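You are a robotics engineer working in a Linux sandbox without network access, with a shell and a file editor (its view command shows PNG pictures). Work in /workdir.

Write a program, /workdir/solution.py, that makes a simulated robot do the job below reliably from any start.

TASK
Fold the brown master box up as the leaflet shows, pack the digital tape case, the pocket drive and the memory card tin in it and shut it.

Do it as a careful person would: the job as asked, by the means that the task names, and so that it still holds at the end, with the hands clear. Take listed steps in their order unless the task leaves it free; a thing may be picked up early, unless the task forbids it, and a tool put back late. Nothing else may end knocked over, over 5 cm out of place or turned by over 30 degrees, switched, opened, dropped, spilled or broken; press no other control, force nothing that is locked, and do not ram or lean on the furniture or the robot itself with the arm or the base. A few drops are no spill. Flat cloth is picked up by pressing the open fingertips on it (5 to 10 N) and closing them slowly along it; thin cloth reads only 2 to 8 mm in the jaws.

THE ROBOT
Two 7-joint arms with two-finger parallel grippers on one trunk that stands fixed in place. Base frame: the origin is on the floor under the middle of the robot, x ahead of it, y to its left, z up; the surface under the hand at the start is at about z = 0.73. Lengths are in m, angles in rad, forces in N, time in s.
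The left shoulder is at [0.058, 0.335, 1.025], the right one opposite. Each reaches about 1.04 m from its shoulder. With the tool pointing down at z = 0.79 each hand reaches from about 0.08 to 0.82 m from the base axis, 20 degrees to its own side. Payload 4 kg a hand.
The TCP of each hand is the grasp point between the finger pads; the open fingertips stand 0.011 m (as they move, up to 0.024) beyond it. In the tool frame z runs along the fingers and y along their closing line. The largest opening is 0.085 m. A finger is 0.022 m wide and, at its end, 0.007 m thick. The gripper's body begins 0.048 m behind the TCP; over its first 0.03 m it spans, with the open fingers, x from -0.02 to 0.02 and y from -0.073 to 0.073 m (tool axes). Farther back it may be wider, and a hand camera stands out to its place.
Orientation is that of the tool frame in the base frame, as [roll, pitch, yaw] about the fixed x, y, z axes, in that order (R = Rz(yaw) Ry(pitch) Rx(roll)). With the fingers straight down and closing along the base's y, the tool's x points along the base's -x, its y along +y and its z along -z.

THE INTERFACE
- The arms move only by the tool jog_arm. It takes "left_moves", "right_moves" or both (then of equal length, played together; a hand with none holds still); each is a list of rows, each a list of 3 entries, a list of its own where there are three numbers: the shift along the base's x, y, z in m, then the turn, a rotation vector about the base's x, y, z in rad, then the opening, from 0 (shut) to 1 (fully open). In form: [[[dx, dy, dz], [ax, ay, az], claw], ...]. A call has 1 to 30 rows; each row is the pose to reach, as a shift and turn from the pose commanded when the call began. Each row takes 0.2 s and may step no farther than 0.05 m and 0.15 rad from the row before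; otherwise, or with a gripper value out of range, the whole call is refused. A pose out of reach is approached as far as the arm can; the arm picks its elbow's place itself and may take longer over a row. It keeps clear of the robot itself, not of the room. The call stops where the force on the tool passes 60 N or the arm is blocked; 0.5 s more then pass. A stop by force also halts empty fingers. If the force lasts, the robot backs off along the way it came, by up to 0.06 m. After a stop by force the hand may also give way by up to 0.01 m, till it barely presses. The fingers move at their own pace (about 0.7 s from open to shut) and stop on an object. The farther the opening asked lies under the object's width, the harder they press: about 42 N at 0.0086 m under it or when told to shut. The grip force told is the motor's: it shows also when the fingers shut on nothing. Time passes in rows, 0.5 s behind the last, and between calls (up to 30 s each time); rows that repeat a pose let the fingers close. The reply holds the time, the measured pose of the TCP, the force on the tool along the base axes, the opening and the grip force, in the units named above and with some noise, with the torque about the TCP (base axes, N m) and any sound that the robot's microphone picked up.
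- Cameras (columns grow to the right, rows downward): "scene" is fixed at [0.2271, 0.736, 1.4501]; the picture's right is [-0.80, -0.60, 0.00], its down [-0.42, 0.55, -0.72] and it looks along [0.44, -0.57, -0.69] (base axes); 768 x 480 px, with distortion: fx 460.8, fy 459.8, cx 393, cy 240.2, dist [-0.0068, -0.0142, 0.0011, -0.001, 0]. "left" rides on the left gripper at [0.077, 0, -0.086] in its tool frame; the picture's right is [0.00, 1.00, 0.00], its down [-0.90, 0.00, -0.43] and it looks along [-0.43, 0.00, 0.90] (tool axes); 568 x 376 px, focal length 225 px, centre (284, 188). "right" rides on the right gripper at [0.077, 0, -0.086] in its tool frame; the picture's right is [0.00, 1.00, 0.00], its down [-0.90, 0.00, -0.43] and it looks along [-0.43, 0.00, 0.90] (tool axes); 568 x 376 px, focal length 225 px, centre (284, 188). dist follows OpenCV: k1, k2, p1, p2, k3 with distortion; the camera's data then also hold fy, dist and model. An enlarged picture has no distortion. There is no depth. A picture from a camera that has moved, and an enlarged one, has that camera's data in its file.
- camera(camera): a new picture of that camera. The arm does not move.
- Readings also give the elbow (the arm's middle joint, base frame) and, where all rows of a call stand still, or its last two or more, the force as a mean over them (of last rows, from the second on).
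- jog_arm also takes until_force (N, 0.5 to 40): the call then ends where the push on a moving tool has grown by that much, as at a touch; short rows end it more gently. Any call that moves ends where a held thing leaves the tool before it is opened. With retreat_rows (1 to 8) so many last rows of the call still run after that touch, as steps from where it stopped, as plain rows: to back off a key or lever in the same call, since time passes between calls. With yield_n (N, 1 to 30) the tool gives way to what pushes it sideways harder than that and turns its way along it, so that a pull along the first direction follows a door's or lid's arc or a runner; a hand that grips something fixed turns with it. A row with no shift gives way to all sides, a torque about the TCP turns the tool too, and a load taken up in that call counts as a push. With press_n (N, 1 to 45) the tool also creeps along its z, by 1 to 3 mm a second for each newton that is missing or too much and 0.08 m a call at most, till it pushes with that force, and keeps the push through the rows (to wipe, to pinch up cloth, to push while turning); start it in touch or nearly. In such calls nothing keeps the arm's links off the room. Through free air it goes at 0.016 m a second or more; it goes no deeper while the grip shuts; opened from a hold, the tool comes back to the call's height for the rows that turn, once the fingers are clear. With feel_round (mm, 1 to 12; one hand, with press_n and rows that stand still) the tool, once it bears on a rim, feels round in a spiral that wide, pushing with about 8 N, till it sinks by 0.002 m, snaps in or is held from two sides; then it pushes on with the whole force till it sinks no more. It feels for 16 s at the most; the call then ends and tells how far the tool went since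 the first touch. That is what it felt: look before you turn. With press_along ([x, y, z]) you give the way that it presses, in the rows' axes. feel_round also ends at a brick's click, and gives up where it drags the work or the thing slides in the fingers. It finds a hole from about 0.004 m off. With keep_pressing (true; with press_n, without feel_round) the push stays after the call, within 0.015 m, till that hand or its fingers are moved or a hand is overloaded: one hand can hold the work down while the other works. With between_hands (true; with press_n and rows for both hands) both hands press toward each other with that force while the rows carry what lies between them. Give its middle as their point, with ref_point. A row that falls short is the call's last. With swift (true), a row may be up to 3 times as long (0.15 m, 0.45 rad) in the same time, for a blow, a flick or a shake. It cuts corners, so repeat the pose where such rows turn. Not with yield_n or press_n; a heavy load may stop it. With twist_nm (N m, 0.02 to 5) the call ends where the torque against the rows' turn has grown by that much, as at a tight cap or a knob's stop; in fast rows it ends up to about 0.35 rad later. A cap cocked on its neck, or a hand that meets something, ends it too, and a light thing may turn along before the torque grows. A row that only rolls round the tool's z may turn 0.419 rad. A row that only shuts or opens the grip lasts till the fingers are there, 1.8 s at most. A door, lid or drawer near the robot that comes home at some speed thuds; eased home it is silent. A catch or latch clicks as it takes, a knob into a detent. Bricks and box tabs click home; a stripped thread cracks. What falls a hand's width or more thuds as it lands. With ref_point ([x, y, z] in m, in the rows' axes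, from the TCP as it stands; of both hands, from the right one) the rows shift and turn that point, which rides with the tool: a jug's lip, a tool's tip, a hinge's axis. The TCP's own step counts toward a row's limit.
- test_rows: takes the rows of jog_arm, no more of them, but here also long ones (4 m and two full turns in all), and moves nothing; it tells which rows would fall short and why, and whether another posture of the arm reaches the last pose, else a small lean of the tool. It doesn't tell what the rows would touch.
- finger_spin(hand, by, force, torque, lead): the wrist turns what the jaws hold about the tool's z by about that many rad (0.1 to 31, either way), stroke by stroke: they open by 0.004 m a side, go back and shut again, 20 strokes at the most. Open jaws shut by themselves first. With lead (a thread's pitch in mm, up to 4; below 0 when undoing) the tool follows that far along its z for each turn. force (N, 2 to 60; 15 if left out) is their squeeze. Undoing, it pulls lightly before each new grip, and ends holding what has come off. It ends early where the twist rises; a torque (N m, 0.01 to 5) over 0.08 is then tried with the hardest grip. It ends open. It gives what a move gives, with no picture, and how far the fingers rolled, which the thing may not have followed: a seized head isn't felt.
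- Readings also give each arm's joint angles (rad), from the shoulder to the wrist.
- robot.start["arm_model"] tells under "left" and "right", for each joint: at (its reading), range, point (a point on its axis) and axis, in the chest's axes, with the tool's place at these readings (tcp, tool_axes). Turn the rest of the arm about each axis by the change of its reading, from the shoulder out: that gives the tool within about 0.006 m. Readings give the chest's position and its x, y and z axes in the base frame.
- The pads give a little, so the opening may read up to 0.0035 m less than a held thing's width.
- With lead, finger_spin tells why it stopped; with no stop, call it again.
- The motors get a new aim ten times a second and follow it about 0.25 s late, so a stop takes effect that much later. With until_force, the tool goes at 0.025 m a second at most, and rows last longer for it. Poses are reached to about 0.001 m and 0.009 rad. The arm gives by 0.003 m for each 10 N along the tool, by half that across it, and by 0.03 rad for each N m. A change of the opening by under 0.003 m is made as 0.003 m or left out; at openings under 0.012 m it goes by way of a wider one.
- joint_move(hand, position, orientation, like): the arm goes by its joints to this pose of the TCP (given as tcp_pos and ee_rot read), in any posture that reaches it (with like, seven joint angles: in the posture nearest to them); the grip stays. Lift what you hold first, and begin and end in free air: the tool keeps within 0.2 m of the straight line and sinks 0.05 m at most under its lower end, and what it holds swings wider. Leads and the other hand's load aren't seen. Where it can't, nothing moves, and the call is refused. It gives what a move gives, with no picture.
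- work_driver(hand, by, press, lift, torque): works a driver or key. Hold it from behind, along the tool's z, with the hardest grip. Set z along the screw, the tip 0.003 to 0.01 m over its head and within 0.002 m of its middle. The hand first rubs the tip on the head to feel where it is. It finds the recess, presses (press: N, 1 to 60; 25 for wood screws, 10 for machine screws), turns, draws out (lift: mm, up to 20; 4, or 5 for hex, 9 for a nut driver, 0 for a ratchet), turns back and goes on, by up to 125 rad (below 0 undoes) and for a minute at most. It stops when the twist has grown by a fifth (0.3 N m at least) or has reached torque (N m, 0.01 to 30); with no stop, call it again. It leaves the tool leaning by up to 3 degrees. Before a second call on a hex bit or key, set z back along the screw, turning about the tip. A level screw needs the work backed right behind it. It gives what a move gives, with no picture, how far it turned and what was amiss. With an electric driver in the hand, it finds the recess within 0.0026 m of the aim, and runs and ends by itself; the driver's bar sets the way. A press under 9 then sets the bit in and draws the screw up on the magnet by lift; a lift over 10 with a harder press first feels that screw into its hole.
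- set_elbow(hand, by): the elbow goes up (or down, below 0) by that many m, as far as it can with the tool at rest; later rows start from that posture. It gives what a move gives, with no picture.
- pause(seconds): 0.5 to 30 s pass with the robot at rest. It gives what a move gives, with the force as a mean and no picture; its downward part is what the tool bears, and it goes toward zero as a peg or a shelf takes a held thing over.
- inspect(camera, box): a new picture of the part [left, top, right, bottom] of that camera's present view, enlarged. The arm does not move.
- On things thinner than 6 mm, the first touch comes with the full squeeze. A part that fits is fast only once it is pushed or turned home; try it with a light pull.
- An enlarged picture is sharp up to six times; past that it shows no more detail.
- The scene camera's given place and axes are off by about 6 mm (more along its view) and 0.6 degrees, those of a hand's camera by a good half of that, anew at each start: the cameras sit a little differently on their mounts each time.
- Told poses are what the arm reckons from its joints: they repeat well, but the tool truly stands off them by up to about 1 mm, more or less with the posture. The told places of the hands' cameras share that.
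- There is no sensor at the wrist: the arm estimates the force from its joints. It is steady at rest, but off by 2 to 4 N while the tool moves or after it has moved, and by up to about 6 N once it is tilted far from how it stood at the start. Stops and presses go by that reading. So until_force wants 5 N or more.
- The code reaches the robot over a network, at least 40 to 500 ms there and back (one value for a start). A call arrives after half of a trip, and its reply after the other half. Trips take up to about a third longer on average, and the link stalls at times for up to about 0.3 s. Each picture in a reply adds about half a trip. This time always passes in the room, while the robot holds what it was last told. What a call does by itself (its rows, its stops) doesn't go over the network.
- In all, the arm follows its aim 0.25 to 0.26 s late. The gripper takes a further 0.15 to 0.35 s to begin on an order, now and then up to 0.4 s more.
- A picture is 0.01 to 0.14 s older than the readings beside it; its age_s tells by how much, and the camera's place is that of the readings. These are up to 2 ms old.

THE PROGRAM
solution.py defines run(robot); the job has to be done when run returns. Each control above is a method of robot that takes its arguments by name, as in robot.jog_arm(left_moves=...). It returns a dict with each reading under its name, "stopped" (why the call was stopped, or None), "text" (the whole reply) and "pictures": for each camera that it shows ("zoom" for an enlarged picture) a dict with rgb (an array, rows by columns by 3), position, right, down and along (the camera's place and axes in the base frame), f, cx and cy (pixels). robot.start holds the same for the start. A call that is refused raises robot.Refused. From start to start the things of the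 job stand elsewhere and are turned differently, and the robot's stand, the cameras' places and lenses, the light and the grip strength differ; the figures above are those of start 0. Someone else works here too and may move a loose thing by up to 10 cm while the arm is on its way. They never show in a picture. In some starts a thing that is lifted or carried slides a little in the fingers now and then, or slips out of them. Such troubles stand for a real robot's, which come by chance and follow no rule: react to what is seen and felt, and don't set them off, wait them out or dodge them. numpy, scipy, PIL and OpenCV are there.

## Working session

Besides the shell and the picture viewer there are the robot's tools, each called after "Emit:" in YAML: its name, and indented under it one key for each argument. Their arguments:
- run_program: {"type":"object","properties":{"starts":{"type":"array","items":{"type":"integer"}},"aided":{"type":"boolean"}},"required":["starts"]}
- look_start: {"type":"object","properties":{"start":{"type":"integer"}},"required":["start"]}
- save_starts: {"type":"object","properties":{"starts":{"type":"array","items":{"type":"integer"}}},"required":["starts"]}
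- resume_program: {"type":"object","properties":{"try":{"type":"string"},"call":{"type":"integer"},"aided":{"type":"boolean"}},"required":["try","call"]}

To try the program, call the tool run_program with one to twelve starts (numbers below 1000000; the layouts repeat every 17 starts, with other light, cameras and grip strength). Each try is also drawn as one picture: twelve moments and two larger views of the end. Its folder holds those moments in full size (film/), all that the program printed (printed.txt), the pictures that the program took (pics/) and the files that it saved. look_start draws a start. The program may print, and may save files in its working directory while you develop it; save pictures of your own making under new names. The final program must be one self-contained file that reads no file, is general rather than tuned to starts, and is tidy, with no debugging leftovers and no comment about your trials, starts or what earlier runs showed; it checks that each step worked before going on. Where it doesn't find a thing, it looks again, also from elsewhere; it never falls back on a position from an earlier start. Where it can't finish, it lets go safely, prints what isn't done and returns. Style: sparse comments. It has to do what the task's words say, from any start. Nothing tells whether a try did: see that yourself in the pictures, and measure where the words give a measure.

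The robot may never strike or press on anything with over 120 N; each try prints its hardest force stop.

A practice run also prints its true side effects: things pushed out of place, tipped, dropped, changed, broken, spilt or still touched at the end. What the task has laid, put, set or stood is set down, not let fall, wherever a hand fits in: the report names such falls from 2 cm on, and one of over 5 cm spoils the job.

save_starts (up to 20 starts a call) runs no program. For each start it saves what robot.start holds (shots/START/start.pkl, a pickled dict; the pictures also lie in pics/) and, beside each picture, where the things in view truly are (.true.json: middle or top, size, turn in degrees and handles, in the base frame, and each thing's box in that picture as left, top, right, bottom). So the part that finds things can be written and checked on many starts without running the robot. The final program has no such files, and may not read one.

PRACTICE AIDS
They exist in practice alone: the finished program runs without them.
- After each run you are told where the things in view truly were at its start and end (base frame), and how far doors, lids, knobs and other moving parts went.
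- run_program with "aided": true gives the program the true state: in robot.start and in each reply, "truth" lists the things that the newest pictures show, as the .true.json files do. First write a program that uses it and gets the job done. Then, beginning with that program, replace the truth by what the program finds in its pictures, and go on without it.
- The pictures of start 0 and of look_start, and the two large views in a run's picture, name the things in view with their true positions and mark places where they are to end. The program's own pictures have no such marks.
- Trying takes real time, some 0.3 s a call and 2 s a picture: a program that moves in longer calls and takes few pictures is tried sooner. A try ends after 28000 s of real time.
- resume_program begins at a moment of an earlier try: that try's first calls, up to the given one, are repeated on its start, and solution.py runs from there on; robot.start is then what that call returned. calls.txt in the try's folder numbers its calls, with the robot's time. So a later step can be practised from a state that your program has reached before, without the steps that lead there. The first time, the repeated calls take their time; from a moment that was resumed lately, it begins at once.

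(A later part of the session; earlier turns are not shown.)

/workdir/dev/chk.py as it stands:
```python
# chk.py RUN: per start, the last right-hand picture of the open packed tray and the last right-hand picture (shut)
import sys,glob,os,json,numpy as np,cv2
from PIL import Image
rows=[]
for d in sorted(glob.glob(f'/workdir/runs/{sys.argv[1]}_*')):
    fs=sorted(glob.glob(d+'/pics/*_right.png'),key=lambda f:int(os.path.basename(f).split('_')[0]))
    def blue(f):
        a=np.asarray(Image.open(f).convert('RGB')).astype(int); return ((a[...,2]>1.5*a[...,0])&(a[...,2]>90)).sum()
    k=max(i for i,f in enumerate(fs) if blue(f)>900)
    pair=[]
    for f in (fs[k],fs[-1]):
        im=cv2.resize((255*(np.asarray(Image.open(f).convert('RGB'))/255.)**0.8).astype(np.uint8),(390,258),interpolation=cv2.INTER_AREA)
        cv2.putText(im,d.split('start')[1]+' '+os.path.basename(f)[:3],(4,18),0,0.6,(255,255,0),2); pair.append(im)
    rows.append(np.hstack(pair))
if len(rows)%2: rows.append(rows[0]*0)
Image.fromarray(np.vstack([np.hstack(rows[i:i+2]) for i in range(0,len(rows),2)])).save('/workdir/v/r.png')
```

```bash
cd /workdir && sed -n 1000,1421p solution.py
```

```text
            pinch(10)
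            if self.arms.clicks >= wanted:
                return True
            self.go(LEFT, at(-82, height + 14), step=4, hold=1)
            pinch(3)
        return False

    # Step 6: rocked back by its front wall, the tray folds the back wall against the table

    def on_front_wall(self, rock, opening, depth=27.0, lift=0.0, frame=None):
        y, z = BACK_CREASE + yawed(-rock)[:2, :2] @ ((-83.3, depth) - BACK_CREASE)
        pose = (frame or self.box).hand((0, y, z + lift), 180, 9, (0, rock))
        return shifted(pose, opening=opening)

    def take_front_wall(self):
        self.hover(LEFT, lambda: self.on_front_wall(self.box.angles["base"], 36, 105), "base", "back")
        rock = self.box.angles["base"]
        self.go(LEFT, self.on_front_wall(rock, 36))
        self.go(LEFT, self.on_front_wall(rock, 5), hold=3)
        if not 6 < self.arms.width(LEFT) < 14:
            raise Failed("the front wall can't be gripped")

    def carry_tray(self, x, y):
        goal = Box(x, y, 0, self.box.z, self.box.angles)
        ended = self.go(LEFT, self.on_front_wall(0, 5, lift=1), self.on_front_wall(0, 5, lift=1, frame=goal),
                        self.on_front_wall(0, 5, frame=goal), step=20, hold=1, carrying=True)
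        if ended is None:
            self.box = goal
        return ended is None

    def rock(self, *angles, lift=0.0):
        path = [self.on_front_wall(angle, 5, lift=lift) for angle in np.linspace(*angles)[1:]]
        return self.go(LEFT, *path, hold=1, carrying=True) is None and self.arms.width(LEFT) > 6

    def leave_front_wall(self):
        """Lets go, and sees whether the tray or the lid lies on the table."""
        self.go(LEFT, shifted(self.arms.aim[LEFT], opening=36), hold=3)
        self.go(LEFT, shifted(self.arms.aim[LEFT], -90 * tool_axes(self.arms.aim[LEFT])[:, 2]), hold=1)
        self.go(LEFT, self.box.hand((0, 20, 190), 180, 36, (0, 20)), hold=1)
        shapes = [dict(base=base, back=back) for angle in (3, 18, 33, 45) for base, back in ((angle, 0), (0, angle))]
        self.look(LEFT, creases=("base", "back"), shapes=shapes)
        down = min("base", "back", key=self.box.angles.get)
        self.box.angles[down] = 0.0

    def raise_back(self):
        self.go(RIGHT, self.box.hand((0, -330, 200), 0, 0, (0, -15)))
        self.go(LEFT, self.box.hand((0, 0, 190), 215, 36))
        for _ in range(4):
            self.take_front_wall()
            start = self.box.angles["base"]
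            placed = self.rock(start, 0, 8) and self.carry_tray(*self.free_place(90, 45))
            if placed and self.rock(0, 87, 21, lift=-1.5):
                self.arms.wait(6)
                self.rock(87, 37, 12)
            self.leave_front_wall()
            if self.box.angles["base"] > 27:
                return
        raise Failed("the back wall doesn't stay folded")

    # Step 7

    def fold_lid_flaps(self):
        self.go(LEFT, self.box.hand((0, 200, 260), 200, 40, (0, 25)), self.box.hand((0, 350, 200), 270, 40))
        self.go(RIGHT, self.box.hand((0, -150, 260), 0, 0, (0, -35)), self.box.hand((0, 100, 200), 0, 0, (0, -35)))
        self.hold(RIGHT, (0, 185, CARD), 0, (0, -35), 30, creases=("base",))
        for name, lean in zip(WINGS, (6, 20)):
            self.crease(LEFT, name, (0, 250), 158, 172, 87, yaw=270, length=46, end_opening=30, end_lean=lean)
        self.go(LEFT, self.box.hand((0, 330, 130), 225, 50))
        self.crease(LEFT, "flap", (0, 0), 100, 115, 42, yaw=180, length=46.3, seconds=1, end_lean=30)
        self.release(RIGHT, 200)
        self.go(RIGHT, self.box.hand((0, -100, 260), 0, 0, (0, -35)), self.box.hand((0, -330, 220), 0))

    def lower_tray(self):
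        self.go(LEFT, self.box.hand((0, 200, 220), 180, 36, (0, 20)))
        for _ in range(4):
            place = self.free_place(90, 45)
            astray = self.box.distance(Frame(*place, 0)) > 35 or abs(self.box.yaw) > 10
            if self.box.angles["base"] == 0 and not astray:
                break
            self.take_front_wall()
            if self.rock(self.box.angles["base"], 0, 8) and astray:
                self.carry_tray(*place)
            self.leave_front_wall()
        else:
            raise Failed("the tray can't be set down")
        self.other_shapes = half_folded("back")
        self.go(LEFT, self.box.hand((0, 60, 250), 180), self.box.hand((0, 330, 260), 180),
                self.box.hand((0, 400, 230), 180, 0, (0, 15)))

    # Packing

    def look_around(self, *views):
        """Pictures from above these places and headings."""
        self.go(RIGHT, raised(RIGHT, self.arms.aim[RIGHT], max(0, TABLE_Z + 170 - self.arms.aim[RIGHT][2])))
        pictures = []
        for x, y, yaw in views:
            self.go(RIGHT, self.reaching(RIGHT, Frame(x, y, 0), (0, 0, 240), yaw, FULL_OPENING), hold=1)
            pictures += [self.take(RIGHT), self.take("scene")]
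        return pictures

    def table_views(self, further=False):
        near, far = self.edge + 110, min(self.edge + 270, 660)
        return [(near, -160, 0), (far, -300, -90)] if further else [(near, -60, -90), (far, -130, -90)]

    def search(self, further):
        """Looks for all items, in the box and on the table to its right."""
        x, y = self.box.x, self.box.y
        views = [(x + 30, y - 30, 0), (x, y - 30, -45)] if further else [(x, y - 50, -90), (x - 20, y - 20, -135)]
        pictures = self.look_around(*views, *self.table_views(further))
        within = (GRID[..., 0] > self.edge) & (np.linalg.norm(GRID - SHOULDER[RIGHT][:2], axis=-1) < 980)
        for item in ITEMS:
            place, quality = search_item(pictures[::2] + pictures[-1:], item, within)
            self.places[item] = place if quality > 0.42 else None

    def find(self, item):
        """Brings the right hand over the item. Returns its place and how to grip it."""
        for attempt in range(6):
            if not self.places.get(item):
                self.search(attempt % 2)
            place = self.places.pop(item)
            if place is None:
                continue
            grip = self.choose_grip(item, place)
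            view = grip.pose(place, FULL_OPENING) if grip else self.reaching(RIGHT, place, (0, 0, 0), -place.yaw, 85)
            self.go(RIGHT, raised(RIGHT, view, 105), hold=1)
            picture = self.take(RIGHT)
            for other, near in (self.places | {item: place}).items():
                if near and place.distance(near) < 130:
                    seen, quality = refine_item(picture, other, near)
                    if quality > 0.45:
                        self.places[other] = seen
            seen = self.places.get(item)
            if seen and place.distance(seen) < 25 and abs(seen.yaw - place.yaw) < 15:
                return seen, self.choose_grip(item, seen)
        raise Failed(f"the {item.name} isn't to be seen")

    def over_tray(self, place, margin=0):
        return (np.abs(self.box.local(place.world((0, 0, 0)))[:2]) < np.add((96, 86), margin)).all()

    def choose_grip(self, item, place):
        def has_room(grip):
            pose = grip.pose(place, grip.opening)
            knuckles = rectangle(40, grip.opening + 63) + (finger_reach(grip.opening) - 50) * EZ
            x, y, _ = self.box.local(pose[:3] + knuckles @ tool_axes(pose).T).T
            if self.over_tray(place):
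                between_ears = (np.abs(x) < 34) & (y < 135)
                return ((np.abs(x) < 95) & (y > -79) & ((y < 84) | between_ears)).all() and not crowded(grip)
            return (y < -90).all() or (x < -101).all() or (x > 101).all()

        def crowded(grip):
            tips = place.world(grip.fingertips())
            on_back_wall = self.over_tray(place) and self.box.local(tips)[:, 1].max() > 94
            return on_back_wall or any(
                (np.abs(near.local(tips)[:, :2]) < (other.length / 2, other.width / 2)).all(1).any()
                for other, near in self.places.items() if near and other is not item)

        grips = [Grip(item, yaw, along, across, play) for yaw in (0, 90, 180, 270)
                 for along in range(-9, 37, 3) for across in (0, -3, 3, -6, 6) for play in (20, 10)]
        grips.sort(key=lambda grip: grip.cost(place) + 100 * crowded(grip))
        return next((grip for grip in grips if has_room(grip)
                     and in_reach(RIGHT, shifted(grip.pose(place, grip.opening), 30 * EZ))), None)

    def pick(self, place, grip):
        pose = grip.pose(place, grip.opening)
        self.go(RIGHT, raised(RIGHT, pose, 80), shifted(pose, 30 * EZ), hold=1)
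        self.go(RIGHT, shifted(pose, -12 * EZ), until_force=5)
        touch = self.arms.aim[RIGHT]
        if touch[2] - pose[2] < 13 + grip.overhang():
            self.go(RIGHT, shifted(touch, 4 * EZ))
            self.go(RIGHT, shifted(touch, 4 * EZ, grip.size - 6), hold=3)
            self.loaded = abs(self.arms.width(RIGHT) - grip.size) < 4
        return self.loaded and self.carry(grip, raised(RIGHT, self.arms.aim[RIGHT], 72))

    def carry(self, grip, *path, **options):
        path = [shifted(pose, opening=grip.size - 6) for pose in path]
        ended = self.go(RIGHT, *path, carrying=True, **options)
        self.loaded = self.arms.width(RIGHT) > grip.size - 4 and ended != "slip"
        return self.loaded

    def off_centre(self, item, place, pose):
        """How far the held item lies off the middle of the fingers, which at pose would have it at place."""
        x, y, z = place.world((0, 0, 0)) + self.arms.aim[RIGHT][:3] - pose[:3]
        seen, quality = refine_item(self.take(RIGHT), item, Frame(x, y, place.yaw, z - 4))
        forward, sideways, _ = (seen.x - x, seen.y - y, 0) @ yawed(pose[5])
        believed = quality > 0.2 and abs(sideways) < 6 and 8 < abs(forward) < 45
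        return yawed(pose[5]) @ (forward * believed, 0, 0)

    def put(self, item, grip, target):
        """Sets the held item down at target(), which may follow the box. Returns that place, or None if it slips."""
        def low():
            place, options = target(), []
            for half in (0, 180):
                turned = Frame(place.x, place.y, place.yaw + half, place.z)
                for extra in range(0, 31, 2):
                    pose = grip.pose(turned, grip.size, extra)
                    if in_reach(RIGHT, shifted(pose, 50 * EZ)):
                        break
                options.append((grip.cost(turned) + 3 * extra + abs(pose[5] - self.arms.aim[RIGHT][5]) / 30, pose))
            return min(options, key=lambda option: option[0])[1]

        for _ in range(4):
            if not self.carry(grip, raised(RIGHT, low(), 80), hold=1):
                return None
            if self.look(RIGHT) > 15:
                continue
            pose = shifted(low(), -self.off_centre(item, target(), low()))
            if not (self.carry(grip, raised(RIGHT, pose, 80), hold=1)
                    and self.carry(grip, shifted(pose, 50 * EZ), shifted(pose, 24 * EZ), until_force=12)):
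                return None
            if self.arms.aim[RIGHT][2] < pose[2] + 30:
                if not self.carry(grip, shifted(pose, -8 * EZ), until_force=5):
                    return None
                self.loaded = False
                return target()
        raise Failed(f"the {item.name} can't be set down")

    def let_go(self, opening):
        self.go(RIGHT, shifted(self.arms.aim[RIGHT], opening=opening), hold=3)
        height = TABLE_Z + 115 - self.arms.aim[RIGHT][2]
        if height > 0:
            self.go(RIGHT, *(raised(RIGHT, self.arms.aim[RIGHT], lift) for lift in (height / 2, height)), step=30)

    def spare_place(self, place):
        """A bare spot of the table within easy reach."""
        room = room_in(bare_table(self.look_around(*self.table_views())))
        easy = np.abs(np.linalg.norm(GRID - SHOULDER[RIGHT][:2], axis=-1) - 520) < 170
        score = 20 * np.minimum(room * easy, 80) - np.linalg.norm(GRID - (place.x, place.y), axis=-1)
        spot = np.unravel_index(np.argmax(score), score.shape)
        if room[spot] < 55:
            raise Failed("there is no room to take a new grip")
        return Frame(*GRID[spot], place.yaw)

    def slide_item(self, item, place, goal):
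        """Slides and turns an item, with both fingertips on its top."""
        twist = wrapped(goal.yaw - place.yaw, 180)
        yaw = wrapped(place.yaw + twist / 2, 180) - 90 - twist / 2
        start, end = (self.reaching(RIGHT, Frame(at.x, at.y, 0), (0, 0, CARD + ITEM_HEIGHT), heading, item.length - 40)
                      for at, heading in ((place, yaw), (goal, yaw + twist)))
        self.go(RIGHT, raised(RIGHT, start, 80), shifted(start, 50 * EZ), hold=2)
        self.go(RIGHT, shifted(start, -15 * EZ), until_force=5)
        press = (self.arms.aim[RIGHT][2] - start[2] - 4) * EZ
        self.go(RIGHT, shifted(start, press), shifted(end, press), step=6, hold=1)
        self.arms.settle(RIGHT)
        self.let_go(end[6])
        self.places[item] = Frame(goal.x, goal.y, place.yaw + twist / 2, place.z)

    def pack(self, item):
        def slot():
            return Frame(*self.box.world((*item.slot, 0))[:2], self.box.yaw + item.heading, TABLE_Z + CARD)

        spare, set_down = None, None
        for tries in range(10):
            place, grip = self.find(item)
            corners = self.box.local(place.world(rectangle(item.length, item.width)))[:, :2]
            inside = (corners > (-86, -74)).all() and (corners < (86, 84)).all()
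            if inside and (set_down and place.distance(slot()) < 10 or tries > 6):
                return
            if self.over_tray(place) and not (grip and grip.plain):
                self.slide_item(item, place, slot())
            elif grip is None and self.over_tray(place, 80):
                away = np.array([place.x - self.box.x, place.y - self.box.y]) * 30 / place.distance(self.box)
                self.slide_item(item, place, Frame(*(away + (place.x, place.y)), place.yaw))
            elif grip is None:
                raise Failed(f"the {item.name} can't be reached")
            elif not grip.plain and spare is None:
                spare = self.spare_place(place)
            else:
                set_down = self.pick(place, grip) and self.put(item, grip, slot if grip.plain else lambda: spare)
                self.places[item] = set_down or place
                self.let_go(min(grip.size + 7, FULL_OPENING) if set_down else grip.opening)
        raise Failed(f"the {item.name} doesn't stay in the box")

    # Step 8: one finger of the left hand rides on the lid, the other backs the box; the right tucks the flap in

    def lid_angle(self):
        """How far the lid has come over, from 0 (flat on the table) to 180 (shut)."""
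        return self.box.angles["back"] + self.box.angles["lid"]

    def left_finger(self, point, lean, opening):
        return self.box.hand((0, *point), 180, opening, (0, lean), (0, -1))

    def riding(self, angle, distance=None):
        """The left hand's pose with a finger on the lid, that far from the lid's crease."""
        crease = BACK_CREASE + 54 * unit(np.interp(angle, (0, 33, 60, 90, 120, 135), (0, 33, 56, 78, 88, 90)))
        lean, opening = np.interp(angle, (90, 140), (42, 30)), np.interp(angle, (60, 110), (0, FULL_OPENING))
        along, outward, up, back = unit(angle), unit(angle - 90), unit(90 - lean), unit(180 - lean)
        if angle < 90 - lean:
            return self.left_finger(crease + 162 * along + 1.5 * outward - 13 * back - 22 * up, lean, opening)
        proud = min((y * back + z * up) @ outward for y, z in ((0, 0), (7, 0), (13, 6)))
        distance = distance or np.interp(angle, (90, 130, 150, 160, 180), (140, 95, 85, 78, 73))
        return self.left_finger(crease + distance * along + (1.5 - proud) * outward, lean, opening)

    def right_finger(self, y, z):
        return self.box.hand((0, *((y, z) - 7 * unit(42))), 0, 0, (0, -42))

    def raise_lid(self):
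        self.go(RIGHT, self.box.hand((0, -190, 170), -20, 0, (0, -25)))
        if self.lid_angle() < 125:
            self.hold(RIGHT, (0, -71, WALL_TOP + 5), 0, (0, -42), 30, inward=0, creases=("back",))
        self.other_shapes = LID_SHAPES
        if self.lid_angle() < 48:
            self.hover(LEFT, lambda: self.left_finger((340, 200), 42, 0), "back")
            under = self.riding(max(self.lid_angle(), 8))
            self.go(LEFT, *(shifted(under, yawed(self.box.yaw) @ (0, y, -3)) for y in (37, 9)))
            path = map(self.riding, [*np.arange(self.lid_angle() + 5, 135, 5), 135])
        elif self.lid_angle() < 125 and self.box.angles["lid"] > 35:
            # The wings of a lid that is bent already would catch on the ears, so the back wall goes first.
            self.go(LEFT, *(self.left_finger(point, 38, 0) for point in ((220, 160), (165, 60), (150, 36))))
            self.go(LEFT, self.left_finger((94, 40), 38, 0), self.left_finger((92, 52), 38, 0), step=6)
            path = [self.riding(145, distance) for distance in range(10, 90, 10)]
        else:
            start = min(self.lid_angle(), 160) - 12
            self.go(LEFT, shifted(self.riding(start), -90 * tool_axes(self.riding(start))[:, 2]))
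            path = map(self.riding, [*np.arange(start, 135, 5), max(start, 135)])
        self.go(LEFT, *path, hold=1)
        if self.holding:
            self.release(RIGHT, 15, 30)
        self.go(RIGHT, self.right_finger(-145, 85), step=20)
        self.go(LEFT, *map(self.riding, range(145, 161, 5)), hold=1)

    def tuck_flap(self, deeper):
        def on_flap(angle):
            return right(*((86.5, 55.5) + 161 * unit(160) + 38 * unit(160 + angle) + 1.5 * unit(70 + angle)))

        def right(y, z):
            return self.right_finger(y + deeper, z)

        self.go(RIGHT, right(-135, 115), hold=1)
        self.box.angles.update(back=87, lid=73, flap=52)
        self.look(RIGHT, creases=("back", "lid", "flap"))
        self.go(LEFT, self.riding(160), step=5, hold=1)
        self.go(RIGHT, on_flap(35), *map(on_flap, range(45, 112, 6)), step=10, hold=1)
        self.arms.move_both({LEFT: [self.riding(166), self.riding(171), self.riding(176)],
                             RIGHT: [right(-65, 71.5), right(-67, 70), right(-69, 70)]}, step=3, hold=1)
        self.go(RIGHT, right(-95, 80), right(-155, 115), step=15)
        self.go(LEFT, self.riding(182), step=3, hold=1)
        self.arms.wait(2)

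    def lid_stays(self):
        self.go(RIGHT, self.box.hand((0, -190, 130), 0, 0, (0, -35)), hold=1)
        self.arms.wait(5)
        self.look(RIGHT, creases=("back", "lid"), shapes=LID_SHAPES)
        return self.lid_angle() > 175

    def shut(self):
        """The left finger only eases off at first, so that a lid that springs back can be tucked in anew."""
        self.raise_lid()
        for deeper in (0, 2, 4):
            self.tuck_flap(deeper)
            self.go(LEFT, shifted(self.riding(182), yawed(self.box.yaw) @ (0, 8, 12)), self.riding(162, 76), step=5)
            if self.lid_stays():
                break
        self.go(LEFT, shifted(self.riding(182), yawed(self.box.yaw) @ (0, 130, 150)))
        if not self.lid_stays():
            raise Failed("the lid doesn't stay shut")

    # When a step goes wrong

    def clear(self):
        """Sets down what is carried, lets go, and takes both hands up and apart."""
        arms = self.arms
        for hand in self.holding:
            if arms.width(hand) < 3:
                arms.move(hand, shifted(arms.aim[hand], 35 * EZ), step=20)
        self.holding.clear()
        if self.loaded:
            arms.settle(RIGHT)
            down = shifted(arms.aim[RIGHT], (TABLE_Z - arms.aim[RIGHT][2]) * EZ)
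            arms.move(RIGHT, down, until_force=5, carrying=True)
            self.loaded = False
        for hand in (RIGHT, LEFT):
            arms.settle(hand)
            if arms.aim[hand][2] < TABLE_Z + 110:
                arms.move(hand, shifted(arms.aim[hand], opening=min(arms.width(hand) + 10, FULL_OPENING)), hold=3)
                arms.move(hand, shifted(arms.aim[hand], -60 * tool_axes(arms.aim[hand])[:, 2]), step=20)
            arms.move(hand, raised(hand, arms.aim[hand], max(0, TABLE_Z + 230 - arms.aim[hand][2])))
        if self.box:
            middle = Frame(np.clip(self.box.x, 450, 560), np.clip(self.box.y, 50, 200), 0)
            arms.move(RIGHT, middle.hand((0, -230, 210), 0, FULL_OPENING, (0, -20)))
            arms.move(LEFT, middle.hand((0, 230, 230), 200, FULL_OPENING, (0, 15)), hold=1)

    def attempt(self, step):
        for tries_left in (3, 2, 1, 0):
            try:
                if tries_left < 3 and self.box:
                    self.look(LEFT)
                    if not self.box.angles["front"]:
                        self.lay_out()
                return step()
            except (Failed, self.robot.Refused) as trouble:
                print("Trouble:", trouble)
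                if not tries_left:
                    raise
                self.clear()


def label(name):
    return {"side": "side wall", "wing": "lid's wing", "flap": "lid's flap"}.get(
        name if isinstance(name, str) else name[0], "ear")


def run(robot):
    job = Job(robot)
    steps = [("find the blank", job.survey), ("lay the blank out", job.lay_out),
             ("raise the side walls", job.raise_sides), ("turn the ears in", job.turn_ears),
             ("lift the front wall's edge", job.lift_front), ("roll the front wall over and lock it", job.roll_front),
             ("raise the back wall", job.raise_back), ("fold the lid's wings and flap", job.fold_lid_flaps),
             ("set the tray down", job.lower_tray),
             *((f"pack the {item.name}", lambda item=item: job.pack(item)) for item in ITEMS),
             ("shut the lid", job.shut)]
    try:
        while steps:
            job.attempt(steps[0][1])
            steps.pop(0)
    except (Failed, robot.Refused) as trouble:
        print(f"Stopped, as {trouble}. Not done: {', '.join(name for name, _ in steps)}.")
    else:
        print("The box is folded, packed and shut.")
    try:
        job.clear()
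    except robot.Refused as trouble:
        print(f"The hands can't be parked: {trouble}")
```

Emit:
run_program:
  starts: [51,52,53,54,55,56]

```text
start 51: the program ran to its end; ended at 759 s after 383 calls; force stops 0; side effects: none; picture: runs/084_start51/film.png
truly, at the start (base frame, m): brown master box middle [0.611, 0.201, 0.731], turned 4.0 degrees; digital tape case middle [0.696, -0.064, 0.747], turned 86.0 degrees; brown master box inside top [0.611, 0.202, 0.733], turned 4.0 degrees; pocket drive middle [0.784, -0.07, 0.747], turned 86.0 degrees; memory card tin middle [0.872, -0.077, 0.747], turned 86.0 degrees; brown master box left back ear middle [0.481, 0.305, 0.731], turned to 0.0 degrees (shut 90.0, open 0.0); brown master box left side middle [0.489, 0.192, 0.731], turned to 0.0 degrees (shut 90.0, open 0.0); brown master box back wall middle [0.604, 0.314, 0.731], turned to -0.0 degrees (shut 90.0, open 0.0); brown master box left lid wing middle [0.484, 0.417, 0.731], turned to 0.0 degrees (shut 90.0, open 0.0); brown master box left front ear middle [0.496, 0.08, 0.731], turned to -0.0 degrees (shut 90.0, open 0.0); brown master box lid middle [0.597, 0.422, 0.731], turned to 0.0 degrees (shut 90.0, open 0.0); brown master box front wall middle [0.619, 0.088, 0.731], turned to -0.0 degrees (shut 90.0, open 0.0); brown master box wall top middle [0.621, 0.058, 0.731], turned to -0.0 degrees (shut 90.0, open 0.0); brown master box right back ear middle [0.727, 0.321, 0.731], turned to 0.0 degrees (shut 90.0, open 0.0); brown master box right side middle [0.734, 0.209, 0.731], turned to 0.0 degrees (shut 90.0, open 0.0); brown master box inner wall middle [0.623, 0.029, 0.731], turned to -0.0 degrees (shut 90.0,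 open 0.0)
truly, at the end (base frame, m): brown master box wall top middle [0.539, 0.036, 0.784], turned to 91.0 degrees (shut 90.0, open 0.0); brown master box front wall middle [0.539, 0.032, 0.758], turned to 89.5 degrees (shut 90.0, open 0.0); brown master box inner wall middle [0.539, 0.039, 0.758], turned to 88.2 degrees (shut 90.0, open 0.0); brown master box lid flap middle [0.539, 0.044, 0.761], turned to 86.8 degrees (shut 90.0, open 0.0); brown master box back wall middle [0.54, 0.207, 0.758], turned to 87.6 degrees (shut 90.0, open 0.0); brown master box lid middle [0.54, 0.126, 0.784], turned to 92.9 degrees (shut 90.0, open 0.0); brown master box left lid wing middle [0.447, 0.123, 0.763], turned to 89.6 degrees (shut 90.0, open 0.0); brown master box right lid wing middle [0.632, 0.123, 0.763], turned to 88.4 degrees (shut 90.0, open 0.0); brown master box left side middle [0.443, 0.119, 0.758], turned to 89.6 degrees (shut 90.0, open 0.0); brown master box right side middle [0.636, 0.119, 0.758], turned to 89.5 degrees (shut 90.0, open 0.0); masters board middle [0.784, -0.07, 0.734], turned 86.0 degrees; yellow choir t-shirt middle [0.83, -0.304, 0.763], its own corners (two of the hem, then the upper outer ends) [[0.764, -0.307, 0.731], [0.82, -0.309, 0.731], [0.858, -0.403, 0.731], [0.772, -0.226, 0.736]], the middle of its top edge [0.912, -0.31, 0.732], 20% lying open; master box leaflet middle [0.946, 0.243, 0.863], turned -87.0 degrees
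truly, parts that move: brown master box left back ear turns from 90 (shut) to 0 (open) degrees: 0 at the start, -20.5 to 143.3 on the way, 90 at the end; brown master box left side turns from 90 (shut) to 0 (open) degrees: 0 at the start, 0 to 143.6 on the way, 89.6 at the end; brown master box back wall turns from 90 (shut) to 0 (open) degrees: -0 at the start, -0.8 to 90.5 on the way, 87.6 at the end; brown master box left lid wing turns from 90 (shut) to 0 (open) degrees: 0 at the start, 0 to 153.1 on the way, 89.6 at the end; brown master box left front ear turns from 90 (shut) to 0 (open) degrees: -0 at the start, -20.5 to 143 on the way, 89.6 at the end; brown master box lid turns from 90 (shut) to 0 (open) degrees: 0 at the start, -1 to 92.9 on the way, 92.9 at the end; brown master box front wall turns from 90 (shut) to 0 (open) degrees: -0 at the start, -1.7 to 91.2 on the way, 89.5 at the end; brown master box wall top turns from 90 (shut) to 0 (open) degrees: -0 at the start, -0.1 to 94.9 on the way, 91 at the end
The box is folded, packed and shut.

start 52: the program ran to its end; ended at 684 s after 369 calls; force stops 0; side effects: none; picture: runs/084_start52/film.png
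truly, at the start (base frame, m): brown master box middle [0.62, 0.192, 0.731], turned 1.0 degrees; digital tape case middle [0.686, -0.133, 0.747], turned -92.0 degrees; brown master box inside top [0.62, 0.193, 0.733], turned 1.0 degrees; pocket drive middle [0.598, -0.129, 0.747], turned -92.0 degrees; memory card tin middle [0.51, -0.125, 0.747], turned -92.0 degrees; brown master box left side middle [0.497, 0.189, 0.731], turned to 0.0 degrees (shut 90.0, open 0.0); brown master box left back ear middle [0.495, 0.302, 0.731], turned to 0.0 degrees (shut 90.0, open 0.0); brown master box back wall middle [0.618, 0.305, 0.731], turned to -0.0 degrees (shut 90.0, open 0.0); brown master box left front ear middle [0.499, 0.077, 0.731], turned to -0.0 degrees (shut 90.0, open 0.0); brown master box left lid wing middle [0.504, 0.414, 0.731], turned to 0.0 degrees (shut 90.0, open 0.0); brown master box lid middle [0.616, 0.413, 0.731], turned to 0.0 degrees (shut 90.0, open 0.0); brown master box front wall middle [0.622, 0.078, 0.731], turned to -0.0 degrees (shut 90.0, open 0.0); masters board middle [0.598, -0.129, 0.734], turned -92.0 degrees; brown master box wall top middle [0.623, 0.048, 0.731], turned to -0.0 degrees (shut 90.0, open 0.0); brown master box right side middle [0.743, 0.194, 0.731], turned to 0.0 degrees (shut 90.0, open 0.0); brown master box right back ear middle [0.741, 0.306, 0.731], turned to 0.0 degrees (shut 90.0, open 0.0)
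truly, at the end (base frame, m): brown master box wall top middle [0.498, 0.002, 0.785], turned to 89.3 degrees (shut 90.0, open 0.0); masters board middle [0.598, -0.129, 0.734], turned -92.0 degrees; brown master box front wall middle [0.498, -0.001, 0.758], turned to 89.5 degrees (shut 90.0, open 0.0); brown master box lid flap middle [0.498, 0.011, 0.764], turned to 87.7 degrees (shut 90.0, open 0.0); brown master box inner wall middle [0.498, 0.006, 0.759], turned to 90.0 degrees (shut 90.0, open 0.0); brown master box back wall middle [0.498, 0.174, 0.758], turned to 87.6 degrees (shut 90.0, open 0.0); brown master box lid middle [0.498, 0.093, 0.785], turned to 92.0 degrees (shut 90.0, open 0.0); brown master box right lid wing middle [0.59, 0.089, 0.764], turned to 89.6 degrees (shut 90.0, open 0.0); brown master box left lid wing middle [0.407, 0.09, 0.764], turned to 90.8 degrees (shut 90.0, open 0.0); brown master box right side middle [0.595, 0.086, 0.758], turned to 89.4 degrees (shut 90.0, open 0.0); brown master box left side middle [0.401, 0.086, 0.758], turned to 89.3 degrees (shut 90.0, open 0.0); yellow choir t-shirt middle [0.78, -0.354, 0.763], its own corners (two of the hem, then the upper outer ends) [[0.714, -0.357, 0.731], [0.77, -0.359, 0.731], [0.808, -0.453, 0.731], [0.722, -0.276, 0.736]], the middle of its top edge [0.862, -0.36, 0.732], 20% lying open
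truly, parts that move: brown master box left side turns from 90 (shut) to 0 (open) degrees: 0 at the start, -0.4 to 144.2 on the way, 89.3 at the end; brown master box left back ear turns from 90 (shut) to 0 (open) degrees: 0 at the start, -22.1 to 141.4 on the way, 90 at the end; brown master box back wall turns from 90 (shut) to 0 (open) degrees: -0 at the start, -0.8 to 90.5 on the way, 87.6 at the end; brown master box left front ear turns from 90 (shut) to 0 (open) degrees: -0 at the start, -22.1 to 141.3 on the way, 89.6 at the end; brown master box left lid wing turns from 90 (shut) to 0 (open) degrees: 0 at the start, 0 to 155 on the way, 90.8 at the end; brown master box lid turns from 90 (shut) to 0 (open) degrees: 0 at the start, -1.1 to 92 on the way, 92 at the end; brown master box front wall turns from 90 (shut) to 0 (open) degrees: -0 at the start, -0.8 to 91.3 on the way, 89.5 at the end; brown master box wall top turns from 90 (shut) to 0 (open) degrees: -0 at the start, -0.1 to 94.1 on the way, 89.3 at the end
The box is folded, packed and shut.

start 53: the program ran to its end; ended at 625 s after 366 calls; force stops 0; side effects: none; picture: runs/084_start53/film.png
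truly, at the start (base frame, m): brown master box middle [0.515, 0.08, 0.731], turned -26.0 degrees; digital tape case middle [0.421, -0.223, 0.747], turned 90.0 degrees; brown master box inside top [0.516, 0.082, 0.733], turned -26.0 degrees; pocket drive middle [0.509, -0.223, 0.747], turned 90.0 degrees; memory card tin middle [0.597, -0.224, 0.747], turned 90.0 degrees; brown master box back wall middle [0.564, 0.182, 0.731], turned to -0.0 degrees (shut 90.0, open 0.0); brown master box right side middle [0.626, 0.027, 0.731], turned to 0.0 degrees (shut 90.0, open 0.0); masters board middle [0.509, -0.223, 0.734], turned 90.0 degrees; brown master box front wall middle [0.466, -0.021, 0.731], turned to -0.0 degrees (shut 90.0, open 0.0); brown master box left side middle [0.404, 0.134, 0.731], turned to 0.0 degrees (shut 90.0, open 0.0); brown master box right back ear middle [0.675, 0.128, 0.731], turned to 0.0 degrees (shut 90.0, open 0.0); yellow choir t-shirt middle [0.68, -0.404, 0.763], its own corners (two of the hem, then the upper outer ends) [[0.614, -0.407, 0.731], [0.671, -0.409, 0.731], [0.708, -0.502, 0.731], [0.623, -0.326, 0.736]], the middle of its top edge [0.762, -0.41, 0.732], 20% lying open; brown master box wall top middle [0.453, -0.048, 0.731], turned to -0.0 degrees (shut 90.0, open 0.0); brown master box left back ear middle [0.453, 0.235, 0.731], turned to 0.0 degrees (shut 90.0, open 0.0); brown master box right front ear middle [0.577, -0.074, 0.731], turned to -0.0 degrees (shut 90.0, open 0.0); brown master box left front ear middle [0.355, 0.033, 0.731], turned to -0.0 degrees (shut 90.0, open 0.0)
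truly, at the end (base frame, m): brown master box wall top middle [0.5, 0.003, 0.785], turned to 90.5 degrees (shut 90.0, open 0.0); masters board middle [0.509, -0.223, 0.734], turned 90.0 degrees; brown master box front wall middle [0.5, 0.0, 0.758], turned to 89.5 degrees (shut 90.0, open 0.0); brown master box inner wall middle [0.5, 0.007, 0.758], turned to 88.8 degrees (shut 90.0, open 0.0); brown master box lid flap middle [0.5, 0.011, 0.76], turned to 86.7 degrees (shut 90.0, open 0.0); brown master box back wall middle [0.501, 0.174, 0.758], turned to 87.6 degrees (shut 90.0, open 0.0); brown master box lid middle [0.501, 0.094, 0.784], turned to 93.0 degrees (shut 90.0, open 0.0); brown master box right lid wing middle [0.593, 0.09, 0.763], turned to 90.4 degrees (shut 90.0, open 0.0); brown master box left lid wing middle [0.409, 0.091, 0.763], turned to 90.6 degrees (shut 90.0, open 0.0); brown master box right side middle [0.597, 0.086, 0.758], turned to 89.5 degrees (shut 90.0, open 0.0); brown master box left side middle [0.404, 0.087, 0.758], turned to 89.5 degrees (shut 90.0, open 0.0); yellow choir t-shirt middle [0.68, -0.404, 0.763], its own corners (two of the hem, then the upper outer ends) [[0.614, -0.407, 0.731], [0.671, -0.409, 0.731], [0.708, -0.502, 0.731], [0.623, -0.326, 0.736]], the middle of its top edge [0.762, -0.41, 0.732], 20% lying open; orange record cloth middle [0.678, 0.663, 0.75], its own corners [[0.665, 0.655, 0.731], [0.605, 0.591, 0.736], [0.745, 0.6, 0.731], [0.72, 0.738, 0.731]], 29% lying open
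truly, parts that move: brown master box back wall turns from 90 (shut) to 0 (open) degrees: -0 at the start, -1.9 to 90.5 on the way, 87.6 at the end; brown master box right side turns from 90 (shut) to 0 (open) degrees: 0 at the start, 0 to 141.8 on the way, 89.5 at the end; brown master box front wall turns from 90 (shut) to 0 (open) degrees: -0 at the start, -0.2 to 90.9 on the way, 89.5 at the end; brown master box left side turns from 90 (shut) to 0 (open) degrees: 0 at the start, 0 to 144.4 on the way, 89.5 at the end; brown master box right back ear turns from 90 (shut) to 0 (open) degrees: 0 at the start, -14.7 to 142.7 on the way, 89.5 at the end; brown master box wall top turns from 90 (shut) to 0 (open) degrees: -0 at the start, -0.1 to 94.9 on the way, 90.5 at the end; brown master box left back ear turns from 90 (shut) to 0 (open) degrees: 0 at the start, -22.6 to 143.2 on the way, 89.5 at the end; brown master box right front ear turns from 90 (shut) to 0 (open) degrees: -0 at the start, -14.8 to 142.6 on the way, 89.6 at the end
The box is folded, packed and shut.

start 54: the program ran to its end; ended at 686 s after 362 calls; force stops 0; side effects: none; picture: runs/084_start54/film.png
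truly, at the start (base frame, m): brown master box middle [0.624, 0.218, 0.731], turned 8.0 degrees; digital tape case middle [0.494, -0.068, 0.747], turned 85.0 degrees; brown master box inside top [0.624, 0.219, 0.733], turned 8.0 degrees; pocket drive middle [0.581, -0.076, 0.747], turned 85.0 degrees; memory card tin middle [0.669, -0.084, 0.747], turned 85.0 degrees; brown master box left side middle [0.502, 0.201, 0.731], turned to 0.0 degrees (shut 90.0, open 0.0); brown master box left back ear middle [0.487, 0.313, 0.731], turned to 0.0 degrees (shut 90.0, open 0.0); brown master box left front ear middle [0.517, 0.09, 0.731], turned to -0.0 degrees (shut 90.0, open 0.0); brown master box back wall middle [0.609, 0.33, 0.731], turned to -0.0 degrees (shut 90.0, open 0.0); brown master box front wall middle [0.639, 0.105, 0.731], turned to -0.0 degrees (shut 90.0, open 0.0); brown master box wall top middle [0.643, 0.076, 0.731], turned to -0.0 degrees (shut 90.0, open 0.0); masters board middle [0.581, -0.076, 0.734], turned 85.0 degrees; brown master box inner wall middle [0.647, 0.047, 0.731], turned to -0.0 degrees (shut 90.0, open 0.0); brown master box left lid wing middle [0.483, 0.425, 0.731], turned to 0.0 degrees (shut 90.0, open 0.0); brown master box right side middle [0.746, 0.234, 0.731], turned to 0.0 degrees (shut 90.0, open 0.0); brown master box lid middle [0.595, 0.437, 0.731], turned to 0.0 degrees (shut 90.0, open 0.0)
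truly, at the end (base frame, m): brown master box wall top middle [0.501, 0.009, 0.785], turned to 89.2 degrees (shut 90.0, open 0.0); masters board middle [0.581, -0.076, 0.734], turned 85.0 degrees; brown master box front wall middle [0.501, 0.006, 0.758], turned to 89.5 degrees (shut 90.0, open 0.0); brown master box inner wall middle [0.501, 0.013, 0.759], turned to 90.0 degrees (shut 90.0, open 0.0); brown master box lid flap middle [0.501, 0.018, 0.76], turned to 86.5 degrees (shut 90.0, open 0.0); brown master box back wall middle [0.502, 0.181, 0.758], turned to 87.7 degrees (shut 90.0, open 0.0); brown master box lid middle [0.501, 0.1, 0.783], turned to 93.2 degrees (shut 90.0, open 0.0); brown master box right lid wing middle [0.593, 0.096, 0.763], turned to 92.0 degrees (shut 90.0, open 0.0); brown master box left lid wing middle [0.41, 0.098, 0.762], turned to 91.0 degrees (shut 90.0, open 0.0); brown master box right side middle [0.598, 0.092, 0.758], turned to 89.6 degrees (shut 90.0, open 0.0); brown master box left side middle [0.405, 0.094, 0.758], turned to 89.5 degrees (shut 90.0, open 0.0); yellow choir t-shirt middle [0.78, -0.254, 0.763], its own corners (two of the hem, then the upper outer ends) [[0.714, -0.257, 0.731], [0.77, -0.259, 0.731], [0.808, -0.353, 0.731], [0.722, -0.176, 0.736]], the middle of its top edge [0.862, -0.26, 0.732], 20% lying open
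truly, parts that move: brown master box left side turns from 90 (shut) to 0 (open) degrees: 0 at the start, 0 to 143.9 on the way, 89.5 at the end; brown master box left back ear turns from 90 (shut) to 0 (open) degrees: 0 at the start, -21.1 to 143.3 on the way, 90 at the end; brown master box left front ear turns from 90 (shut) to 0 (open) degrees: -0 at the start, -21.2 to 143.3 on the way, 89.6 at the end; brown master box back wall turns from 90 (shut) to 0 (open) degrees: -0 at the start, -0.2 to 90.5 on the way, 87.7 at the end; brown master box front wall turns from 90 (shut) to 0 (open) degrees: -0 at the start, -1.1 to 91.2 on the way, 89.5 at the end; brown master box wall top turns from 90 (shut) to 0 (open) degrees: -0 at the start, -0.1 to 94.9 on the way, 89.2 at the end; brown master box inner wall turns from 90 (shut) to 0 (open) degrees: -0 at the start, -1 to 120.8 on the way, 90 at the end; brown master box left lid wing turns from 90 (shut) to 0 (open) degrees: 0 at the start, 0 to 155.2 on the way, 91 at the end
The box is folded, packed and shut.

start 55: the program ran to its end; ended at 684 s after 416 calls; force stops 0; side effects: none; picture: runs/084_start55/film.png
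truly, at the start (base frame, m): brown master box middle [0.649, 0.087, 0.731], turned 6.0 degrees; digital tape case middle [0.647, -0.186, 0.747], turned 81.0 degrees; brown master box inside top [0.648, 0.089, 0.733], turned 6.0 degrees; pocket drive middle [0.734, -0.2, 0.747], turned 81.0 degrees; memory card tin middle [0.821, -0.214, 0.747], turned 81.0 degrees; brown master box left back ear middle [0.514, 0.185, 0.731], turned to 0.0 degrees (shut 90.0, open 0.0); brown master box left side middle [0.526, 0.073, 0.731], turned to 0.0 degrees (shut 90.0, open 0.0); brown master box back wall middle [0.636, 0.2, 0.731], turned to -0.0 degrees (shut 90.0, open 0.0); brown master box left lid wing middle [0.512, 0.298, 0.731], turned to 0.0 degrees (shut 90.0, open 0.0); brown master box left front ear middle [0.539, -0.038, 0.731], turned to -0.0 degrees (shut 90.0, open 0.0); brown master box lid middle [0.624, 0.307, 0.731], turned to 0.0 degrees (shut 90.0, open 0.0); brown master box front wall middle [0.661, -0.026, 0.731], turned to -0.0 degrees (shut 90.0, open 0.0); brown master box right back ear middle [0.758, 0.213, 0.731], turned to 0.0 degrees (shut 90.0, open 0.0); brown master box wall top middle [0.664, -0.055, 0.731], turned to -0.0 degrees (shut 90.0, open 0.0); brown master box right side middle [0.771, 0.101, 0.731], turned to 0.0 degrees (shut 90.0, open 0.0); masters board middle [0.734, -0.2, 0.734], turned 81.0 degrees
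truly, at the end (base frame, m): brown master box wall top middle [0.538, -0.002, 0.784], turned to 92.7 degrees (shut 90.0, open 0.0); brown master box front wall middle [0.538, -0.005, 0.758], turned to 89.5 degrees (shut 90.0, open 0.0); brown master box inner wall middle [0.538, 0.002, 0.758], turned to 86.6 degrees (shut 90.0, open 0.0); brown master box lid flap middle [0.538, 0.006, 0.761], turned to 86.8 degrees (shut 90.0, open 0.0); brown master box back wall middle [0.541, 0.169, 0.758], turned to 87.6 degrees (shut 90.0, open 0.0); brown master box lid middle [0.539, 0.089, 0.784], turned to 92.9 degrees (shut 90.0, open 0.0); masters board middle [0.735, -0.2, 0.734], turned 81.0 degrees; brown master box right lid wing middle [0.632, 0.084, 0.763], turned to 88.8 degrees (shut 90.0, open 0.0); brown master box right side middle [0.636, 0.08, 0.758], turned to 89.7 degrees (shut 90.0, open 0.0); brown master box left lid wing middle [0.447, 0.087, 0.763], turned to 89.7 degrees (shut 90.0, open 0.0); brown master box left side middle [0.443, 0.083, 0.758], turned to 89.7 degrees (shut 90.0, open 0.0); yellow choir t-shirt middle [0.83, -0.404, 0.763], its own corners (two of the hem, then the upper outer ends) [[0.764, -0.407, 0.731], [0.82, -0.409, 0.731], [0.858, -0.503, 0.731], [0.772, -0.326, 0.736]], the middle of its top edge [0.912, -0.41, 0.732], 20% lying open
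truly, parts that move: brown master box left back ear turns from 90 (shut) to 0 (open) degrees: 0 at the start, -57.1 to 143.6 on the way, 90 at the end; brown master box left side turns from 90 (shut) to 0 (open) degrees: 0 at the start, 0 to 154.4 on the way, 89.7 at the end; brown master box back wall turns from 90 (shut) to 0 (open) degrees: -0 at the start, -2.2 to 90.5 on the way, 87.6 at the end; brown master box left lid wing turns from 90 (shut) to 0 (open) degrees: 0 at the start, -0.1 to 153.4 on the way, 89.7 at the end; brown master box left front ear turns from 90 (shut) to 0 (open) degrees: -0 at the start, -57.2 to 142.7 on the way, 89.6 at the end; brown master box lid turns from 90 (shut) to 0 (open) degrees: 0 at the start, -1.1 to 92.9 on the way, 92.9 at the end; brown master box front wall turns from 90 (shut) to 0 (open) degrees: -0 at the start, -0.2 to 90.7 on the way, 89.5 at the end; brown master box right back ear turns from 90 (shut) to 0 (open) degrees: 0 at the start, -16.2 to 142.8 on the way, 89.5 at the end
The box is folded, packed and shut.

start 56: the program ran to its end; ended at 596 s after 353 calls; force stops 0; side effects: none; picture: runs/084_start56/film.png
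truly, at the start (base frame, m): brown master box middle [0.593, 0.266, 0.731], turned 13.0 degrees; digital tape case middle [0.53, -0.238, 0.747], turned -169.0 degrees; brown master box inside top [0.593, 0.268, 0.733], turned 13.0 degrees; pocket drive middle [0.514, -0.152, 0.747], turned -169.0 degrees; memory card tin middle [0.498, -0.065, 0.747], turned -169.0 degrees; masters board middle [0.514, -0.152, 0.734], turned -169.0 degrees; brown master box left side middle [0.473, 0.238, 0.731], turned to 0.0 degrees (shut 90.0, open 0.0); brown master box back wall middle [0.567, 0.377, 0.731], turned to -0.0 degrees (shut 90.0, open 0.0); brown master box front wall middle [0.619, 0.156, 0.731], turned to -0.0 degrees (shut 90.0, open 0.0); brown master box left back ear middle [0.447, 0.347, 0.731], turned to 0.0 degrees (shut 90.0, open 0.0); brown master box left front ear middle [0.499, 0.128, 0.731], turned to -0.0 degrees (shut 90.0, open 0.0); brown master box wall top middle [0.626, 0.127, 0.731], turned to -0.0 degrees (shut 90.0, open 0.0); brown master box right side middle [0.713, 0.295, 0.731], turned to 0.0 degrees (shut 90.0, open 0.0); brown master box inner wall middle [0.633, 0.098, 0.731], turned to -0.0 degrees (shut 90.0, open 0.0); brown master box right back ear middle [0.687, 0.404, 0.731], turned to 0.0 degrees (shut 90.0, open 0.0); brown master box right front ear middle [0.739, 0.185, 0.731], turned to -0.0 degrees (shut 90.0, open 0.0)
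truly, at the end (base frame, m): masters board middle [0.514, -0.152, 0.734], turned -169.0 degrees; brown master box wall top middle [0.509, 0.036, 0.785], turned to 89.8 degrees (shut 90.0, open 0.0); brown master box front wall middle [0.508, 0.033, 0.758], turned to 89.5 degrees (shut 90.0, open 0.0); brown master box inner wall middle [0.509, 0.04, 0.758], turned to 89.4 degrees (shut 90.0, open 0.0); brown master box lid flap middle [0.509, 0.044, 0.761], turned to 86.7 degrees (shut 90.0, open 0.0); brown master box back wall middle [0.511, 0.207, 0.758], turned to 87.6 degrees (shut 90.0, open 0.0); brown master box lid middle [0.51, 0.126, 0.784], turned to 93.0 degrees (shut 90.0, open 0.0); brown master box right lid wing middle [0.602, 0.122, 0.763], turned to 89.2 degrees (shut 90.0, open 0.0); brown master box left lid wing middle [0.418, 0.124, 0.763], turned to 89.9 degrees (shut 90.0, open 0.0); brown master box right side middle [0.606, 0.118, 0.758], turned to 89.4 degrees (shut 90.0, open 0.0); brown master box left side middle [0.413, 0.121, 0.758], turned to 89.4 degrees (shut 90.0, open 0.0); yellow choir t-shirt middle [0.78, -0.304, 0.763], its own corners (two of the hem, then the upper outer ends) [[0.714, -0.307, 0.731], [0.771, -0.309, 0.731], [0.808, -0.402, 0.731], [0.723, -0.226, 0.736]], the middle of its top edge [0.862, -0.31, 0.732], 20% lying open
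truly, parts that move: brown master box left side turns from 90 (shut) to 0 (open) degrees: 0 at the start, 0 to 143.7 on the way, 89.4 at the end; brown master box back wall turns from 90 (shut) to 0 (open) degrees: -0 at the start, -2.3 to 90.5 on the way, 87.6 at the end; brown master box front wall turns from 90 (shut) to 0 (open) degrees: -0 at the start, -3 to 91.2 on the way, 89.5 at the end; brown master box left back ear turns from 90 (shut) to 0 (open) degrees: 0 at the start, -20.6 to 142.9 on the way, 90 at the end; brown master box left front ear turns from 90 (shut) to 0 (open) degrees: -0 at the start, -20.6 to 143 on the way, 89.6 at the end; brown master box wall top turns from 90 (shut) to 0 (open) degrees: -0 at the start, -0.1 to 92.3 on the way, 89.8 at the end; brown master box right side turns from 90 (shut) to 0 (open) degrees: 0 at the start, 0 to 140.8 on the way, 89.4 at the end; brown master box inner wall turns from 90 (shut) to 0 (open) degrees: -0 at the start, -1 to 122 on the way, 89.4 at the end
The box is folded, packed and shut.
```

```bash
cd /workdir && python3 dev/chk.py 084 && cat runs/084_*/printed.txt && head -c 1500 runs/084_start55/calls.txt && ls runs/084_start55/pics | head -20 && ls runs/084_start55/pics | wc -l
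```

```text
The box is folded, packed and shut.
The box is folded, packed and shut.
The box is folded, packed and shut.
The box is folded, packed and shut.
The box is folded, packed and shut.
The box is folded, packed and shut.
1 0.1 s camera
2 0.2 s camera
3 0.3 s camera
4 4.7 s jog_arm
5 4.8 s camera
6 4.9 s camera
7 8.5 s jog_arm
8 8.6 s camera
9 8.7 s camera
10 12.4 s jog_arm
11 12.4 s camera
12 12.6 s camera
13 15.8 s jog_arm
14 15.9 s camera
15 16.0 s camera
16 18.8 s jog_arm
17 18.9 s camera
18 19.0 s camera
19 20.6 s jog_arm
20 22.0 s jog_arm
21 26.6 s jog_arm
22 27.6 s jog_arm
23 29.1 s jog_arm
24 29.2 s camera
25 29.3 s camera
26 30.4 s jog_arm
27 30.5 s camera
28 30.6 s camera
29 32.1 s jog_arm
30 33.4 s jog_arm
31 36.4 s jog_arm
32 37.4 s jog_arm
33 38.8 s jog_arm
34 38.9 s camera
35 39.0 s camera
36 41.6 s jog_arm
37 46.2 s jog_arm
38 47.4 s jog_arm
39 47.5 s camera
40 48.9 s jog_arm
41 50.9 s jog_arm
42 52.8 s jog_arm
43 52.9 s camera
44 54.1 s jog_arm
45 55.5 s jog_arm
46 57.3 s jog_arm
47 59.8 s jog_arm
48 62.2 s jog_arm
49 63.7 s jog_arm
50 69.7 s jog_arm
51 76.3 s pause
52 80.2 s jog_arm
53 80.3 s camera
54 81.5 s jog_arm
55 81.6 s camera
56 81.7 s camera
57 83.3 s jog_arm
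58 83.4 s camera
59 84.6 s jog_arm
60 85.7 s jog_arm
61 87.1 s jog_arm
62 88.6 s jog_arm
63 94.2 s jog_arm
64 100.7 s pause
65 104.0 s jog_arm
66 104.1 s camera
67 105.4 s jog_arm
68 105.4 s camera
69 105.6 s camera
70 107.5 s jog_arm
71 107.6 s camera
72 108.7 s jog_arm
73 113.2 s jog_arm
74 119.8 s pause
75 123.3 s jog_arm
76 123.4 s camera
77 124.6 s jog_arm
78 124.7 s camera
79 124.8 s camera
80 126.2 s jog_arm
81 127.2 s jog_arm
82 128.8 s jog_arm
83 128.8 s camera
84 130.3 s jog_arm
85 132.2 s jog_arm
86 13000_left.json
000_left.png
000_right.json
000_right.png
000_scene.json
000_scene.png
001_left.json
001_left.png
002_right.json
002_right.png
003_scene.json
003_scene.png
005_left.json
005_left.png
006_right.json
006_right.png
009_left.json
009_left.png
010_right.json
010_right.png
248
```

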